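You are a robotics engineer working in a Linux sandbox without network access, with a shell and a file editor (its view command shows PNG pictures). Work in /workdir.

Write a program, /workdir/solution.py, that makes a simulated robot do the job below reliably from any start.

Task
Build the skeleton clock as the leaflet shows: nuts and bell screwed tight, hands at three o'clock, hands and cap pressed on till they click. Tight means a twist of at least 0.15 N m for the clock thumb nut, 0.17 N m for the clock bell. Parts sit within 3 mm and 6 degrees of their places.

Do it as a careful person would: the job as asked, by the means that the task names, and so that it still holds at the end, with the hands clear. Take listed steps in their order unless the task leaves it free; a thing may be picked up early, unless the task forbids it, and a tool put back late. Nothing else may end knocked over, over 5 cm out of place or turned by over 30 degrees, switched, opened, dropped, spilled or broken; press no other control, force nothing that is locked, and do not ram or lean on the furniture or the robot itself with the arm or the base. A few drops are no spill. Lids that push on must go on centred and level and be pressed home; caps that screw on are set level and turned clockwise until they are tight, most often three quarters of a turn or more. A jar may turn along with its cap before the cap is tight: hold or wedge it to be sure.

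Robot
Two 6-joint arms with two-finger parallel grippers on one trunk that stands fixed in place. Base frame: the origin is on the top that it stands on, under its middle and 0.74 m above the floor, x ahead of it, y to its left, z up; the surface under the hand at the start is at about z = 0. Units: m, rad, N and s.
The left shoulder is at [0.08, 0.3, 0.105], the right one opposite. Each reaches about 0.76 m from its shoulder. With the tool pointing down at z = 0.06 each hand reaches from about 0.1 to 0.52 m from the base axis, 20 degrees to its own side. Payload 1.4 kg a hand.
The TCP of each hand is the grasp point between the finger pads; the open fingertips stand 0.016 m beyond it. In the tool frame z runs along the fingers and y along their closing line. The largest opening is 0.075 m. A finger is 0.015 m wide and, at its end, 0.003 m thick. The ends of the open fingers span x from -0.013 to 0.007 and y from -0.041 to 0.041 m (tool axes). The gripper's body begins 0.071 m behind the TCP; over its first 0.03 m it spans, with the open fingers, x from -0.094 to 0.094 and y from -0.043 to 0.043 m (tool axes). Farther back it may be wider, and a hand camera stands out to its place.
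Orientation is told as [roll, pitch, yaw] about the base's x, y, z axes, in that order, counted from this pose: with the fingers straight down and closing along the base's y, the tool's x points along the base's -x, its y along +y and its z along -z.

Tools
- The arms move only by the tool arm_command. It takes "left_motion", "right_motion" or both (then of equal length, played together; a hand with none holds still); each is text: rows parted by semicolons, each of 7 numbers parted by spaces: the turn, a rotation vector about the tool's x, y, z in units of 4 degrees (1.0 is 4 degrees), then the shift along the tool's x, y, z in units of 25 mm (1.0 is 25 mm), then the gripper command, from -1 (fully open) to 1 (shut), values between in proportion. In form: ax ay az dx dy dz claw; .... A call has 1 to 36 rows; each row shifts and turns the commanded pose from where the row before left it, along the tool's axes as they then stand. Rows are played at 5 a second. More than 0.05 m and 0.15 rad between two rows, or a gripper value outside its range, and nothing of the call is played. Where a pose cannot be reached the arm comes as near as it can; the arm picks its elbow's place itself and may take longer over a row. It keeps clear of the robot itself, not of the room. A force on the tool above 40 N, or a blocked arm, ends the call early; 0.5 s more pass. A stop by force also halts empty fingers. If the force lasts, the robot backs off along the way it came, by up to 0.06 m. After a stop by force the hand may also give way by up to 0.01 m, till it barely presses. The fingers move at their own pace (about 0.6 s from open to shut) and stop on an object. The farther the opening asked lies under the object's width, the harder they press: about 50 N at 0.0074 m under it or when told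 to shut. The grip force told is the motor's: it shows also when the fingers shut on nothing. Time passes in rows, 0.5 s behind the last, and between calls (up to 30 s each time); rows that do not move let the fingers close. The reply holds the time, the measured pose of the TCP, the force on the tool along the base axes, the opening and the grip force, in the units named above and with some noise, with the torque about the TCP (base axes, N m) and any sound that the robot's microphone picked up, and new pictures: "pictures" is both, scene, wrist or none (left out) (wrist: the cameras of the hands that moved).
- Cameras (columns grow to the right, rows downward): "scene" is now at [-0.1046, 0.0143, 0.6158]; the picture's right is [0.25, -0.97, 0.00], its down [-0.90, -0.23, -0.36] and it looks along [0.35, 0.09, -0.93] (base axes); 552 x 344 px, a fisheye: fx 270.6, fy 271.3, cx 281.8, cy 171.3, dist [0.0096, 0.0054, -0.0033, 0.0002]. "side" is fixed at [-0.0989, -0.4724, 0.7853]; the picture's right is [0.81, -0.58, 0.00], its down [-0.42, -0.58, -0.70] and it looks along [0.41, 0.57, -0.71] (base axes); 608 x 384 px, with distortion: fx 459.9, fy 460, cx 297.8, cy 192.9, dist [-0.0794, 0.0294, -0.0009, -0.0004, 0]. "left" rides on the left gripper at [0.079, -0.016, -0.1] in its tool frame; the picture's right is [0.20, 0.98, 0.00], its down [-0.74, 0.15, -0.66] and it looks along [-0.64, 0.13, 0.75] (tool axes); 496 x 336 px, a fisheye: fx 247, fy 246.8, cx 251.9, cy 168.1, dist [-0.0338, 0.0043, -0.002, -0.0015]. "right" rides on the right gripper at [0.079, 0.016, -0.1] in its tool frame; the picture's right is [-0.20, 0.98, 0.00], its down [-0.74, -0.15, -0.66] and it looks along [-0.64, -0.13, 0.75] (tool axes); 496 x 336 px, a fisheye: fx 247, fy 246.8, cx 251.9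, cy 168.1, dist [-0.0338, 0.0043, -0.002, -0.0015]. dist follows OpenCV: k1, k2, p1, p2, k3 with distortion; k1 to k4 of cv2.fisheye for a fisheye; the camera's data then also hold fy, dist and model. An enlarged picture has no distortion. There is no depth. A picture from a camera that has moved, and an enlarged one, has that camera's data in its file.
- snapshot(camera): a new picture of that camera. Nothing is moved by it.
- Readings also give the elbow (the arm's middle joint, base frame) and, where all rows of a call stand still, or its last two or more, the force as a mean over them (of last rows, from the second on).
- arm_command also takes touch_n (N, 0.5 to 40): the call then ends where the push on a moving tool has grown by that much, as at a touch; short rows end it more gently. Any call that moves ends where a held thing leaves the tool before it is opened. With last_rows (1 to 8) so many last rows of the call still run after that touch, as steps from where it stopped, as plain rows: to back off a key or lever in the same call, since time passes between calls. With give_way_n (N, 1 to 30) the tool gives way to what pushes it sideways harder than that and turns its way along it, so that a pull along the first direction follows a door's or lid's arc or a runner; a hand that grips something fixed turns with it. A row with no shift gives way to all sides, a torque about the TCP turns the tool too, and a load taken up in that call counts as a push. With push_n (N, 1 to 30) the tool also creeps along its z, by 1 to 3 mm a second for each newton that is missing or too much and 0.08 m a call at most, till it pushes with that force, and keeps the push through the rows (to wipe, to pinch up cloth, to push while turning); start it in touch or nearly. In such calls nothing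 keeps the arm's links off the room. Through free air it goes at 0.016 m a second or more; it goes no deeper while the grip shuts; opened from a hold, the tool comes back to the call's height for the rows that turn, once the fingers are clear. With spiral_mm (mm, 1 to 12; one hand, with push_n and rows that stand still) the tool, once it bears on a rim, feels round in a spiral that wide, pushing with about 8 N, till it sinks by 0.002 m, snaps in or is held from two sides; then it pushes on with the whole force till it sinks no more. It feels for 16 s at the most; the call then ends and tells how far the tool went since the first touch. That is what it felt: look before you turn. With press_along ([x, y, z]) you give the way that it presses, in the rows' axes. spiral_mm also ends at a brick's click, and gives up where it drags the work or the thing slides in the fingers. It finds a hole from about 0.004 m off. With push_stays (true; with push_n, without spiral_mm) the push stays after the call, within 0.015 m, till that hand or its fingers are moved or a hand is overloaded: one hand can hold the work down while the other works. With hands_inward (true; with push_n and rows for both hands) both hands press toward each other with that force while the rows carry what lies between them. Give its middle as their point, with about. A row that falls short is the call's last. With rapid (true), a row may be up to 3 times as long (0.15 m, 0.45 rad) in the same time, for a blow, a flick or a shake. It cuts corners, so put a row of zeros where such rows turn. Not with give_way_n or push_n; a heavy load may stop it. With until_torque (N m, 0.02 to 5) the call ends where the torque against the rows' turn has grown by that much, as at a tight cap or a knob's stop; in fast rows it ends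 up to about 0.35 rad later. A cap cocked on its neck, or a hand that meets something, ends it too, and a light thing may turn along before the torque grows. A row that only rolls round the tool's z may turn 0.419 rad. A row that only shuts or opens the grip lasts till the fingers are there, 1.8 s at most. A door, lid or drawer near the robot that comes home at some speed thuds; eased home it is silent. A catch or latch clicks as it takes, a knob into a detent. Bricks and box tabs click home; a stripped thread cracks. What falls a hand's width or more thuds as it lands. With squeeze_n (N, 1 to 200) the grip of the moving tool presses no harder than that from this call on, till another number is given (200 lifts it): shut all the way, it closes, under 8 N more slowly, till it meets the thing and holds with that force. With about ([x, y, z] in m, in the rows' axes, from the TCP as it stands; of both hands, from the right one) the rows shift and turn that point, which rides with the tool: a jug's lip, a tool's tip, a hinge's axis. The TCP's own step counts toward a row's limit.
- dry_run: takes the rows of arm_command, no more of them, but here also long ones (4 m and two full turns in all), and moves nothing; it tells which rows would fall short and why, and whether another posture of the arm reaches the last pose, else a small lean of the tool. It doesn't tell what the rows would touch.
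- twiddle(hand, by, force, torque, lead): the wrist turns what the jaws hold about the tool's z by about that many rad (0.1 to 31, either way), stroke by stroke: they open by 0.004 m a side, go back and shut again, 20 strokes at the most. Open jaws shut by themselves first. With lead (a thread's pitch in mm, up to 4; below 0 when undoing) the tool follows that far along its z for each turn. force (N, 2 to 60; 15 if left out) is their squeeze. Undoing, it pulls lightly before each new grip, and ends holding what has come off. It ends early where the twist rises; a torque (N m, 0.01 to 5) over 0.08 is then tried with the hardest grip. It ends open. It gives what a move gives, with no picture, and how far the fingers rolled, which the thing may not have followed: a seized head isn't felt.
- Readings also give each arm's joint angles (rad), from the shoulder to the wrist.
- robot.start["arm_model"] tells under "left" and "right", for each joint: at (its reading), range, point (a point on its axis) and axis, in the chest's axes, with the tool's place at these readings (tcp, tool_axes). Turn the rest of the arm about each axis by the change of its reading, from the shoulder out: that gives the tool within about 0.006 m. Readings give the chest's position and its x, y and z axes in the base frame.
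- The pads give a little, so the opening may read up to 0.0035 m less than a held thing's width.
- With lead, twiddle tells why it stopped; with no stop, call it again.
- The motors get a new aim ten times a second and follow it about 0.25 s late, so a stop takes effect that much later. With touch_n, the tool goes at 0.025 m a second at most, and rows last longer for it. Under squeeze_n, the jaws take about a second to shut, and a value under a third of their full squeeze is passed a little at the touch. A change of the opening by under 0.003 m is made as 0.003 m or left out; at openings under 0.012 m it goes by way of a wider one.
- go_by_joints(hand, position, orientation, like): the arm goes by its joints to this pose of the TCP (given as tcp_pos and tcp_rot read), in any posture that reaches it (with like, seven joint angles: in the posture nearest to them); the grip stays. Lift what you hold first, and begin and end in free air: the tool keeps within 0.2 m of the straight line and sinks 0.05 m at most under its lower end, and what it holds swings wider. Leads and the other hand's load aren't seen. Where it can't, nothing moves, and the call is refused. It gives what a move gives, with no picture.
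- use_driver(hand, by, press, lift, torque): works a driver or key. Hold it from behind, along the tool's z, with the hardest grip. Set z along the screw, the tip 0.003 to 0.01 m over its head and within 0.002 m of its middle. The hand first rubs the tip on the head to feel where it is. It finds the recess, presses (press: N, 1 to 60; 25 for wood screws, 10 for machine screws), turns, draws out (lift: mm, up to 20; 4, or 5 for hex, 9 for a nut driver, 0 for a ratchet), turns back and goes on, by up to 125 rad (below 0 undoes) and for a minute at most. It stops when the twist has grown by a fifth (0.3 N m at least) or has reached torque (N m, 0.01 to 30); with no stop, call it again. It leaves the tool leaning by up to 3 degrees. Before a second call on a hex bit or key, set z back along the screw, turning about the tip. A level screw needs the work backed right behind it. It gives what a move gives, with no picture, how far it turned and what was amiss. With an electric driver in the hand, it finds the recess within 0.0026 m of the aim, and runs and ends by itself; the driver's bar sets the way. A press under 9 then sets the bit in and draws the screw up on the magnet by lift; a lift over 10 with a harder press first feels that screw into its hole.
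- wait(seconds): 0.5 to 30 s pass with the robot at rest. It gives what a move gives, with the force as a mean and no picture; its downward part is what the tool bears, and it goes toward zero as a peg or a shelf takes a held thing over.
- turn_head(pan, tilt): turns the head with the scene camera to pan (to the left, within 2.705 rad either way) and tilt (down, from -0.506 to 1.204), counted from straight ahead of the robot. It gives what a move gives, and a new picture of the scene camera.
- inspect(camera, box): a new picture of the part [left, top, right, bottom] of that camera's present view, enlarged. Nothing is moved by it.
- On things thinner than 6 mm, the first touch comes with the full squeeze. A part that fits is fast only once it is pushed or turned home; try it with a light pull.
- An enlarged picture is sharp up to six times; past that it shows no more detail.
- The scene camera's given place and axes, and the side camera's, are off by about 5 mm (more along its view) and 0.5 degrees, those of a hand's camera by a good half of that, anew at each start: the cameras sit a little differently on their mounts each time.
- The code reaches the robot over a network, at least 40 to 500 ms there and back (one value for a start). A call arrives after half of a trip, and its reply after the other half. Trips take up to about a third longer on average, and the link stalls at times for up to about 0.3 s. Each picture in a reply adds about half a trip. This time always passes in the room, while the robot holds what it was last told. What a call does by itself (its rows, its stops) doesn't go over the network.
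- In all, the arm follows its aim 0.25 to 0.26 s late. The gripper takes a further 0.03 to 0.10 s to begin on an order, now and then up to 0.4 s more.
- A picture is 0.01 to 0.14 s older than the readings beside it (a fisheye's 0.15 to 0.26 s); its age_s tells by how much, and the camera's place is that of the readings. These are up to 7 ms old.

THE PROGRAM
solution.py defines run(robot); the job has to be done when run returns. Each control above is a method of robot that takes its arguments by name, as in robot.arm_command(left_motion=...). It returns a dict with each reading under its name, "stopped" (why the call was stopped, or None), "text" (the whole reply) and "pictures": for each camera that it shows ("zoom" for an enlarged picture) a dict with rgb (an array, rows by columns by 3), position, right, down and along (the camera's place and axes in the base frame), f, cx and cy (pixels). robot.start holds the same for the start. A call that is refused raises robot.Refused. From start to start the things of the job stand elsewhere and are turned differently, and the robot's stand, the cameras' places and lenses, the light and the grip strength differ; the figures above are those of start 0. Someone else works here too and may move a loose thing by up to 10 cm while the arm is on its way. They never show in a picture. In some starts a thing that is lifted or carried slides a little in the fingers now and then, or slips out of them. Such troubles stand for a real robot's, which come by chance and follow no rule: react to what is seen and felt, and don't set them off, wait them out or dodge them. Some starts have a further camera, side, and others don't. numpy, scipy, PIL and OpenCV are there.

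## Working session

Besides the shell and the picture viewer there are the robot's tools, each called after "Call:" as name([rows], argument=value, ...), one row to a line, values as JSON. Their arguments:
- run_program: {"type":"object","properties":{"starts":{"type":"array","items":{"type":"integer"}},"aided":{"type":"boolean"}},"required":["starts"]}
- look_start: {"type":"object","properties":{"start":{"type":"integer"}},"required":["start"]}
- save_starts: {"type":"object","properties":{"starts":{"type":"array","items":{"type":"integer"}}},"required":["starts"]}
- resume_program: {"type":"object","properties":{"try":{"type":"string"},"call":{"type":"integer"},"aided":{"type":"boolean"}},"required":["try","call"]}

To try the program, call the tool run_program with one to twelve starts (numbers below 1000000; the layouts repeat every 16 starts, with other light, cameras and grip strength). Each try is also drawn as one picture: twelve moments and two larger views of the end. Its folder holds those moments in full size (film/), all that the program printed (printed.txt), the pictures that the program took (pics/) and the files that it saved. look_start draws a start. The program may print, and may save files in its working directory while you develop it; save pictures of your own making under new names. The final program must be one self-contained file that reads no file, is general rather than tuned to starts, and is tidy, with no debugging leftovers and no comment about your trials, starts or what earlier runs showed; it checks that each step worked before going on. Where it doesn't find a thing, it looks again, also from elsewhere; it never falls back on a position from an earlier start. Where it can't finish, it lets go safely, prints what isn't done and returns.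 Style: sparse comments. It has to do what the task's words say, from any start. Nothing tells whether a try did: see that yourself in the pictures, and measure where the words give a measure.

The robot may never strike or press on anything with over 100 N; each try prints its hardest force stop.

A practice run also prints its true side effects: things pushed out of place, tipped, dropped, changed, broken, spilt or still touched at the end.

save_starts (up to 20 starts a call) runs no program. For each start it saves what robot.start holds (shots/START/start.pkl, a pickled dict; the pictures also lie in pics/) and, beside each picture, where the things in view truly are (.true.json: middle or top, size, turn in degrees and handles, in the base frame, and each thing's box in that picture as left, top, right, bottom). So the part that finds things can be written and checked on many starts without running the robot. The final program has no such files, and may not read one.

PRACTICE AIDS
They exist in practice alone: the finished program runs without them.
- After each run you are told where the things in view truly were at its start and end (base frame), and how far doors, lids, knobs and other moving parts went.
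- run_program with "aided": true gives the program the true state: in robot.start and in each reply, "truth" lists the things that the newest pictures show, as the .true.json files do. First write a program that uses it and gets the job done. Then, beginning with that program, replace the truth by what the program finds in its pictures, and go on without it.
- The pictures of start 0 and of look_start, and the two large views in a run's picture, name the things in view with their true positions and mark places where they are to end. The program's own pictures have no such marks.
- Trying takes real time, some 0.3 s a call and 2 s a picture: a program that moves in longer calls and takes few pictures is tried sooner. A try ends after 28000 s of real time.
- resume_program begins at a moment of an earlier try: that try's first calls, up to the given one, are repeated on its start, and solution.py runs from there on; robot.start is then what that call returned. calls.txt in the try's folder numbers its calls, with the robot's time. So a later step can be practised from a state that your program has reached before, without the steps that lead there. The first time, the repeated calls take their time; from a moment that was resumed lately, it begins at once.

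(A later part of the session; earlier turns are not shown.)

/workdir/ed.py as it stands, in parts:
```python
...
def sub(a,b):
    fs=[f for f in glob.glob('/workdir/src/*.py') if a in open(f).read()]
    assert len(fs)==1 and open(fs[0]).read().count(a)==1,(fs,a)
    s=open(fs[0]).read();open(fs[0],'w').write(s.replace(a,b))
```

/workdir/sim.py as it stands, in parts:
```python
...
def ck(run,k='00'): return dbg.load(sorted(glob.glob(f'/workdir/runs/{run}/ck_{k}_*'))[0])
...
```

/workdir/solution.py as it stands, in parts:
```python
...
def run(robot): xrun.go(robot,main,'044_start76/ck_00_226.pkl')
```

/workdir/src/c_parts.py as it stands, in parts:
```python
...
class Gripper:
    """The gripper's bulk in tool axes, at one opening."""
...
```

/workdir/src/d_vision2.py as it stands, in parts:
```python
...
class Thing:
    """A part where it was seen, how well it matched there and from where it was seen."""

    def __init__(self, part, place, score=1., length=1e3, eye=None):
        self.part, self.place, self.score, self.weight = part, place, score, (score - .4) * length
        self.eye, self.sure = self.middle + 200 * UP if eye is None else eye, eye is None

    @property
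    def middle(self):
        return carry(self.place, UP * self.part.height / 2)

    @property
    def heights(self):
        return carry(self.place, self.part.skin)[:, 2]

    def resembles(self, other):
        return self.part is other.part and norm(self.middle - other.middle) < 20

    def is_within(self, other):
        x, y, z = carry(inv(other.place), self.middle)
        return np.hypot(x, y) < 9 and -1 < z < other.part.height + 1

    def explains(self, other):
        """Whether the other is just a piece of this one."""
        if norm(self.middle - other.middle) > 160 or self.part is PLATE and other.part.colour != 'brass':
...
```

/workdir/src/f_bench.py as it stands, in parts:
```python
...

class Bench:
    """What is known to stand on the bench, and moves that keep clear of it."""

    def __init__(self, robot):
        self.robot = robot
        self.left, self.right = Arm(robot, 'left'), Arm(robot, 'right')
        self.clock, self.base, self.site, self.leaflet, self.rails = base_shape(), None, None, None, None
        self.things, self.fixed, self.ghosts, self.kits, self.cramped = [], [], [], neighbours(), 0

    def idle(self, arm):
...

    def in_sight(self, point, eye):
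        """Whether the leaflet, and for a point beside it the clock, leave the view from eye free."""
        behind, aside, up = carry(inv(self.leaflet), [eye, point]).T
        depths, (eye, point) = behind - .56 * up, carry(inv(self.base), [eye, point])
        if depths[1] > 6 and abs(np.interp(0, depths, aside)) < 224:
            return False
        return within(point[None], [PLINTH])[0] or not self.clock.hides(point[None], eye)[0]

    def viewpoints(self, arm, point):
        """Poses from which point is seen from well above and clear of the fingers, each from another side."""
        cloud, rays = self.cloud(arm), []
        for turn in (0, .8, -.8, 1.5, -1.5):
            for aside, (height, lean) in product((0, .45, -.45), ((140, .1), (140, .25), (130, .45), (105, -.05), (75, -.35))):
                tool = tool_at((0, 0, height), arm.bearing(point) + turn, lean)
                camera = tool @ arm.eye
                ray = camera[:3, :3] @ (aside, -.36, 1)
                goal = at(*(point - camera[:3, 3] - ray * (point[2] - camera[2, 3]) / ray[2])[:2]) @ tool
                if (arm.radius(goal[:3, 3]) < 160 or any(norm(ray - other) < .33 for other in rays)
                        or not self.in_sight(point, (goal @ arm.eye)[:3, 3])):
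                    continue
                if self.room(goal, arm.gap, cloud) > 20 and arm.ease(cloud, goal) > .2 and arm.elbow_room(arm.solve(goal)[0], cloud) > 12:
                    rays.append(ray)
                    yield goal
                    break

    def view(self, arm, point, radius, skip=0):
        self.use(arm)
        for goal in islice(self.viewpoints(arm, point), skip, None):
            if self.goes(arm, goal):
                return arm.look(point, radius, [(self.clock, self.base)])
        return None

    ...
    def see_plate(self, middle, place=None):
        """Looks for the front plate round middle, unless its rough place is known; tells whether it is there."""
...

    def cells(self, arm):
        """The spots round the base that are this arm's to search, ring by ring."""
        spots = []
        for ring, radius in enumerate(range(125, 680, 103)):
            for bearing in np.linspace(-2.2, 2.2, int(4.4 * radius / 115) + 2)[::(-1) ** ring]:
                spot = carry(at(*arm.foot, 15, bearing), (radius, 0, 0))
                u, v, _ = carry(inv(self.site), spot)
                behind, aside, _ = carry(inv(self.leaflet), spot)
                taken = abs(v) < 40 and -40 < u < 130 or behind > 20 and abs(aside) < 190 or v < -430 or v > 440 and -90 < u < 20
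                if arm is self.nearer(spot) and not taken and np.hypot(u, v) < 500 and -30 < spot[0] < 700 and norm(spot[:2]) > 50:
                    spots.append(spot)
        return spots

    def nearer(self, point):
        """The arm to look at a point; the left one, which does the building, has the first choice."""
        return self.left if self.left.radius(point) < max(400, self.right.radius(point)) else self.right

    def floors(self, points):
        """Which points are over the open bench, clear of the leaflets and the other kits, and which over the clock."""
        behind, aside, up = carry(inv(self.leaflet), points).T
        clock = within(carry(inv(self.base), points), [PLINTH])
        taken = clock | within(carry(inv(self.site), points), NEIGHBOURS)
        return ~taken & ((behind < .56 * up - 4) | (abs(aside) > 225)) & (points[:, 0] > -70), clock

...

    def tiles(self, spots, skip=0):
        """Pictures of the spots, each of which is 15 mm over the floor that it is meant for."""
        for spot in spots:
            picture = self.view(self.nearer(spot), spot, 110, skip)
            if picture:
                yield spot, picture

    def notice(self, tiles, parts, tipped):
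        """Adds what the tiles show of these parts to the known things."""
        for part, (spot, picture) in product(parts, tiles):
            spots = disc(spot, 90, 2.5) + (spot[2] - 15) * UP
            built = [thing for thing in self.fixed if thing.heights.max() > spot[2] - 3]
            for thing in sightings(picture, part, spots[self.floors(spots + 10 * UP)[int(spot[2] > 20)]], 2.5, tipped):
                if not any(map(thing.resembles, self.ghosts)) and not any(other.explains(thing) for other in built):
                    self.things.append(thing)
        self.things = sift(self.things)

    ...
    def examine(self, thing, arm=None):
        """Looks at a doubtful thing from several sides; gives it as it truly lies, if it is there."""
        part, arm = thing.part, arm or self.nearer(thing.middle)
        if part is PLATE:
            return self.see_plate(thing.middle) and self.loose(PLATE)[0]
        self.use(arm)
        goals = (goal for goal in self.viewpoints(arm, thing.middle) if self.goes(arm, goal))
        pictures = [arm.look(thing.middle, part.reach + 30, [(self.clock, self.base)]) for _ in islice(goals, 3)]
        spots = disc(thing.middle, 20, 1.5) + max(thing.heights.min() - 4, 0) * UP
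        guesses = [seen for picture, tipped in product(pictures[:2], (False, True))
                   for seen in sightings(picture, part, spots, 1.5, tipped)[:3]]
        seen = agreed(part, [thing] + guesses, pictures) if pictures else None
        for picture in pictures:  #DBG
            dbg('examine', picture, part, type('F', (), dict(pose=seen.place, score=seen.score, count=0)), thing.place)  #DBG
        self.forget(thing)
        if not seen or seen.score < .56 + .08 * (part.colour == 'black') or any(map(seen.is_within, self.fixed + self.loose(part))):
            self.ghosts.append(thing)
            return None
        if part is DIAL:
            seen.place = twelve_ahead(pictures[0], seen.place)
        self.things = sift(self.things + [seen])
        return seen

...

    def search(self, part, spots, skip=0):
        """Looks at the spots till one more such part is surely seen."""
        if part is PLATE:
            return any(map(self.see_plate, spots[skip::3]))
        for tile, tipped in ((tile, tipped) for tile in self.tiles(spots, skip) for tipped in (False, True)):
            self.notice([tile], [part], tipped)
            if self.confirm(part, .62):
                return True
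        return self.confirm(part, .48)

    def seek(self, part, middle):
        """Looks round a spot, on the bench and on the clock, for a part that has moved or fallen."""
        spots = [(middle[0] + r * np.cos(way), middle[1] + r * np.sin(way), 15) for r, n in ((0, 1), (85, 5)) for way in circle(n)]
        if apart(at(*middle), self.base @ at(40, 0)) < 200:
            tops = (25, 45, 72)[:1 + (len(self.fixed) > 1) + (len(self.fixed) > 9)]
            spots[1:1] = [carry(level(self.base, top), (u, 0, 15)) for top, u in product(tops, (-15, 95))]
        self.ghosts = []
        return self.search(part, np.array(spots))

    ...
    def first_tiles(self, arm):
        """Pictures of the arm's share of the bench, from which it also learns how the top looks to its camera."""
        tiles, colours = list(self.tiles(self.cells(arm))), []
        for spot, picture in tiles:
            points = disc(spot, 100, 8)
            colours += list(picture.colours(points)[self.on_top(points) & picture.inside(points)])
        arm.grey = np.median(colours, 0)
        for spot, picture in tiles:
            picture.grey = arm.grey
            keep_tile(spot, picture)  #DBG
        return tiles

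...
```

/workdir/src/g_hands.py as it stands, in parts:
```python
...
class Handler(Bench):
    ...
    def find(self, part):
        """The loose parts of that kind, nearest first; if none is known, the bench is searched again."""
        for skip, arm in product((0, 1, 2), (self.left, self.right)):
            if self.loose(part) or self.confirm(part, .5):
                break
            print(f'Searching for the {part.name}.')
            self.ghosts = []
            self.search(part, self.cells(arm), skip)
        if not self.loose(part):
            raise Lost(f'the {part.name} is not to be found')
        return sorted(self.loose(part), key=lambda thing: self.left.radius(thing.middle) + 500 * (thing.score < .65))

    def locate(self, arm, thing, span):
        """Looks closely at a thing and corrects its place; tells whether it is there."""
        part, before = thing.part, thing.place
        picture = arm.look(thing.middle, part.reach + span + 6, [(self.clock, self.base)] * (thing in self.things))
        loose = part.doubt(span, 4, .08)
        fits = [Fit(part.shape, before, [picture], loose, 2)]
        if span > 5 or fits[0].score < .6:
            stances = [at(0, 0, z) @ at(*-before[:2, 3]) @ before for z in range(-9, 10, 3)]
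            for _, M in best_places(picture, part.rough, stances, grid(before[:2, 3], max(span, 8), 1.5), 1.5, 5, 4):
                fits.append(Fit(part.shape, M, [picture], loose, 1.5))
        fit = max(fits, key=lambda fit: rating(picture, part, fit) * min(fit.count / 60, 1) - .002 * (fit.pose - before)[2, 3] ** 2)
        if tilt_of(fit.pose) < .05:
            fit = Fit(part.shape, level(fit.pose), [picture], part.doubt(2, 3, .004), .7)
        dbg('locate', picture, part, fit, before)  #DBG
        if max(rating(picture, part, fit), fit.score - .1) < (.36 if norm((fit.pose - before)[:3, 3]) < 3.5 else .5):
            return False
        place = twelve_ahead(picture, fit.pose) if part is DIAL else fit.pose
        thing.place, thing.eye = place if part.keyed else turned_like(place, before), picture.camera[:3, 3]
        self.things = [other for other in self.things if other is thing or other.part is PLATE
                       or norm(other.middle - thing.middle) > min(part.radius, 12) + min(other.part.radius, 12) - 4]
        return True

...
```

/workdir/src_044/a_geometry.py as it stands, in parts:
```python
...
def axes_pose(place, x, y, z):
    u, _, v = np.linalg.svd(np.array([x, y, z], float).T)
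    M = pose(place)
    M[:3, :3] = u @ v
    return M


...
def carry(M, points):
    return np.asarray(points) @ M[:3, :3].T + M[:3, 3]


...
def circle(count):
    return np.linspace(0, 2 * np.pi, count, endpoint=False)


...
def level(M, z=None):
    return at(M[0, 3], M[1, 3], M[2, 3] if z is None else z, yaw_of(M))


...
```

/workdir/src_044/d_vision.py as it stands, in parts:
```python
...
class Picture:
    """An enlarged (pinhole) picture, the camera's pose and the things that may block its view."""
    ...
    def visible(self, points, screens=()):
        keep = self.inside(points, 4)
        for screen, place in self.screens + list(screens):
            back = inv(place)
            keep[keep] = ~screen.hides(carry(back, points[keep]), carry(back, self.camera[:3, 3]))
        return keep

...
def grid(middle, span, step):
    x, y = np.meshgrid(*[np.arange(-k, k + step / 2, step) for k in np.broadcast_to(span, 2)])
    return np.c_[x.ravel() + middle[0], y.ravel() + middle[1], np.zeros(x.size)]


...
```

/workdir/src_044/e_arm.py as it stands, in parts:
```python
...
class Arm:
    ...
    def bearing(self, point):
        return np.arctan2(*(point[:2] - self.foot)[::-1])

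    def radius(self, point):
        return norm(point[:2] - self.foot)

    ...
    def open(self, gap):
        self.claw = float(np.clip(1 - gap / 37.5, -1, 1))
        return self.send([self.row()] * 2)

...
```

View /workdir/v/a.png

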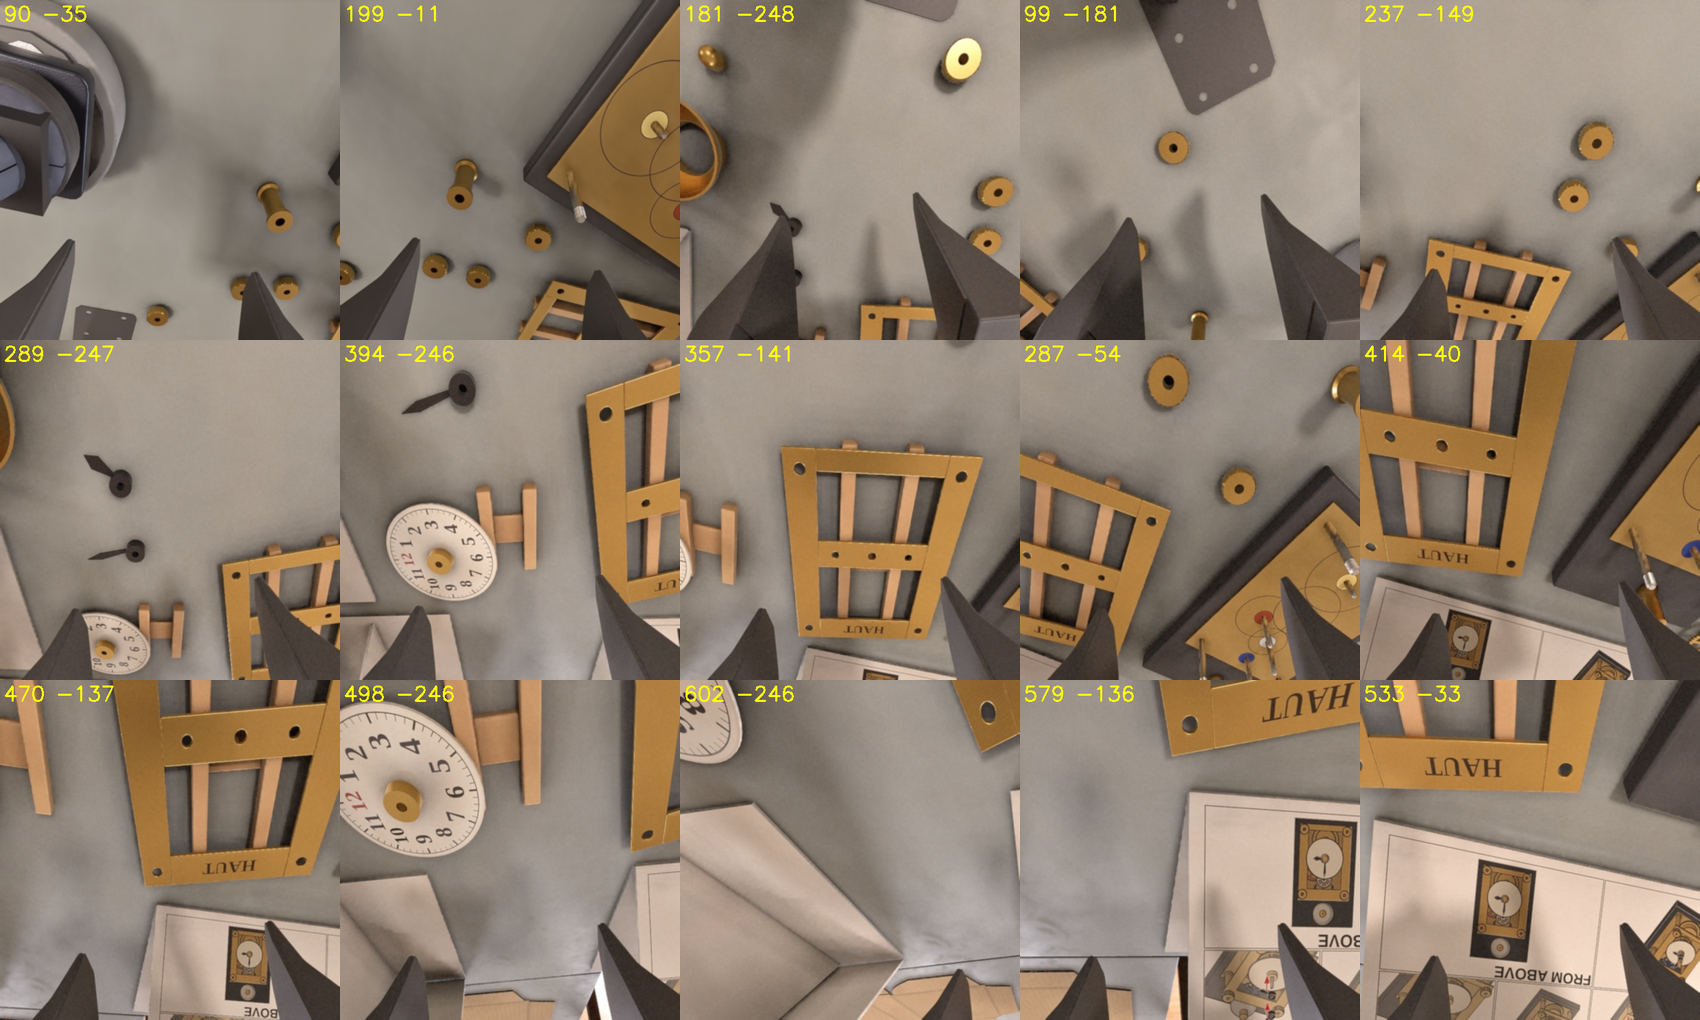

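```bash
cd /workdir; python - <<'E'
from ed import sub
import re
s=open('src/f_bench.py').read()
a=s.index('    def in_sight(self');b=s.index('    def viewpoints(self')
sub(s[a:b],'''    @property
    def screens(self):
        return [(Sheet, self.leaflet), (self.clock, self.base)]

    def in_sight(self, point, eye):
        """Whether the leaflet, and for a point beside it the clock, leave the view from eye free."""
        screens = self.screens[:1] if self.floors(point[None])[1][0] else self.screens
        return not any(screen.hides(carry(inv(M), [point]), carry(inv(M), eye))[0] for screen, M in screens)

''')
sub('''class Bench:
''','''class Sheet:
    """The leaflet as something that blocks a view."""

    @staticmethod
    def hides(points, eye):
        depths = points @ (1, 0, -.56)
        aside = points[:, 1] + (eye[1] - points[:, 1]) * depths / (depths - eye @ (1, 0, -.56))
        return (depths > 20) & (abs(aside) < 218)


class Bench:
''')
sub("arm.look(point, radius, [(self.clock, self.base)])","arm.look(point, radius, self.screens)")
sub("part.reach + 30, [(self.clock, self.base)])","part.reach + 30, self.screens)")
sub("[(self.clock, self.base)] * (thing in self.things))","self.screens * (thing in self.things))")
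s=open('src/f_bench.py').read()
a=s.index('    def cells(self');b=s.index('    def nearer(self')
sub(s[a:b],'')
s=open('src/f_bench.py').read()
a=s.index('    def tiles(self');b=s.index('    def notice(self')
sub(s[a:b],'''    def tiles(self, spots):
        """Pictures of the spots, each of which is 15 mm over the floor that it is meant for."""
        for spot in spots:
            picture = self.view(self.nearer(spot), spot, 110)
            if picture:
                yield spot, picture

    def cover(self, arm, turn=0):
        """Tiles that together show the arm's share of the bench; each turn takes others, and goes farther out."""
        spots = carry(level(self.site, 15), grid((35, 30), (345 + 30 * turn, 450 + 30 * turn), 15))
        spots = np.array([spot for spot in spots[self.floors(spots)[0]]
                          if self.nearer(spot) is arm and 55 < arm.radius(spot) < 630 and norm(spot[:2]) > 55])
        spans, unseen = cdist(spots, spots), np.ones(len(spots))
        for i in np.argsort([300 * arm.bearing(spot) * np.cos(2 * turn) + arm.radius(spot) * np.sin(2 * turn + .5) for spot in spots]):
            if unseen[i]:
                choices = sorted(np.flatnonzero(spans[i] < 80), key=lambda j: -unseen @ (spans[j] < 82))
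                for j in choices[:50:12]:
                    picture = self.view(arm, spots[j], 110, turn)
                    if picture:
                        unseen[(spans[j] < 82) & picture.visible(spots)] = 0
                        yield spots[j], picture
                        break
                unseen[spans[i] < 35] = 0

''')
sub('''    def search(self, part, spots, skip=0):
        """Looks at the spots till one more such part is surely seen."""
        if part is PLATE:
            return any(map(self.see_plate, spots[skip::3]))
        for tile, tipped in ((tile, tipped) for tile in self.tiles(spots, skip) for tipped in (False, True)):
''','''    def search(self, part, tiles):
        """Goes through the tiles till one more such part is surely seen."""
        self.ghosts = []
        if part is PLATE:
            return any(self.see_plate(spot) for spot, _ in islice(tiles, 0, None, 3))
        for tile, tipped in ((tile, tipped) for tile in tiles for tipped in (False, True)):
''')
sub('''        self.ghosts = []
        return self.search(part, np.array(spots))''','''        return self.search(part, self.tiles(np.array(spots)))''')
sub("list(self.tiles(self.cells(arm))), []","list(self.cover(arm)), []")
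sub('''        for skip, arm in product((0, 1, 2), (self.left, self.right)):''','''        for turn, arm in product((0, 1, 2), (self.left, self.right)):''')
sub('''            self.ghosts = []
            self.search(part, self.cells(arm), skip)''','''            self.search(part, self.cover(arm, turn))''')
E
cat > a5.py <<'E'
import sim,numpy as np,time,sys,glob,cv2,mont
S=sim.S
def look(self,point,radius,screens=()):
    tool=self.tool;cam=tool@self.eye;z=point-cam[:3,3];d=np.linalg.norm(z);z/=d;x=np.cross(cam[:3,1],z);x/=np.linalg.norm(x)
    f=248/np.tan(min(np.arctan2(radius,d),168/247))
    return S.Picture(dict(rgb=np.zeros((496,496,3)),f=f,cx=248,cy=248),S.axes_pose(cam[:3,3],x,np.cross(z,x),z),[(S.Gripper(75),tool),*screens])
S.Arm.look=look
import io,contextlib
def one(run):
    b=sim.ck(run);b.things=[t for t in b.things if t.part is S.PLATE];t0=time.time()
    G=S.grid((320,100),(400,650),8)+10*S.UP;seen=np.zeros(len(G),int);n=0;C=[]
    for arm in b.left,b.right:
        arm.gap=75
        with contextlib.redirect_stdout(io.StringIO()):
          for spot,p in b.cover(arm,int(sys.argv[1])):
            n+=1;seen+=(np.linalg.norm((G-spot)[:,:2],axis=1)<90)&p.visible(G);C.append(spot)
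    u,v,_=S.carry(S.inv(b.site),G).T
    ok=b.floors(G)[0]&(u>-310)&(u<380)&(v>-420)&(v<480)&(np.minimum(np.linalg.norm(G[:,:2]-b.left.foot,axis=1),np.linalg.norm(G[:,:2]-b.right.foot,axis=1))<620)
    im=np.where(ok[:,None],np.array([[255,0,0],[200,200,0],[0,160,0]])[np.minimum(seen,2)],60).astype(np.uint8).reshape(-1,101,3)
    im=cv2.resize(im.transpose(1,0,2)[::-1,::-1],None,fx=3,fy=3,interpolation=0).copy();cv2.putText(im,f'{run[-2:]} n={n} {time.time()-t0:.0f}s',(5,20),0,.6,(255,255,255),2)
    for s in C: cv2.circle(im,(int((750-s[1])*3/8),int((720-s[0])*3/8)),2,(0,0,255),-1)
    return im
from multiprocessing import Pool
ims=Pool(2).map(one,[d[5:] for d in sorted(glob.glob('runs/04[234]_*'))][::int(sys.argv[2])])
cv2.imwrite('v/a.png',np.vstack([np.hstack(ims[i:i+4]) for i in range(0,len(ims),4)])[...,::-1])
E
export OMP_NUM_THREADS=1 OPENBLAS_NUM_THREADS=1; time timeout 550 python a5.py 0 2
```

```text
real	0m31.173s
user	0m52.642s
sys	0m0.167s
```

```bash
cd /workdir && ls && wc -l src/*.py
```

```text
__pycache__
a1.py
a2.py
a3.py
a4.py
a5.py
b1.py
b2.py
ba1.pkl
ba1.py
ba2.pkl
ba2.py
ba3.pkl
ba3.py
ba4.py
bases.pkl
c1.py
c2.py
c3.py
c4.py
d1.py
d10.py
d11.py
d12.py
d13.py
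d2.py
d3.py
d4.py
d5.py
d6.py
d7.py
d8.py
d9.py
dbg.py
dev.py
e1.py
ed.py
ex.py
exp.py
f1.pkl
f1.py
f10.py
f11.py
f12.py
f2.py
f3.py
f4.py
f5.py
f6.pkl
f6.py
f7.py
f8.py
f9.py
fits.py
g2.py
g3.py
g4.py
g5.py
g6.py
g_parts.py
g_plate.py
geo1.py
h1.py
h2.py
harness.py
kin.py
lab.py
m2.py
mont.py
mos.py
off.py
p1.py
pics
q1.py
q2.py
q3.pkl
q3.py
q4.py
q5.py
r1.py
rep.py
runs
shots
sim.py
slips.py
sol_main.py
sol_x2.py
solution.py
src
src_041
src_043
src_044
src_ctx6
start0
t1.py
t2.py
t3.py
t4.py
t5.py
t6.py
t7.py
tl.py
truth.py
v
vis0.py
xrun.py
   102 src/a_geometry.py
   126 src/b_shapes.py
   218 src/c_parts.py
   183 src/d_vision.py
   136 src/d_vision2.py
   294 src/e_arm.py
   344 src/f_bench.py
   378 src/g_hands.py
   300 src/h_build.py
  2081 total
```

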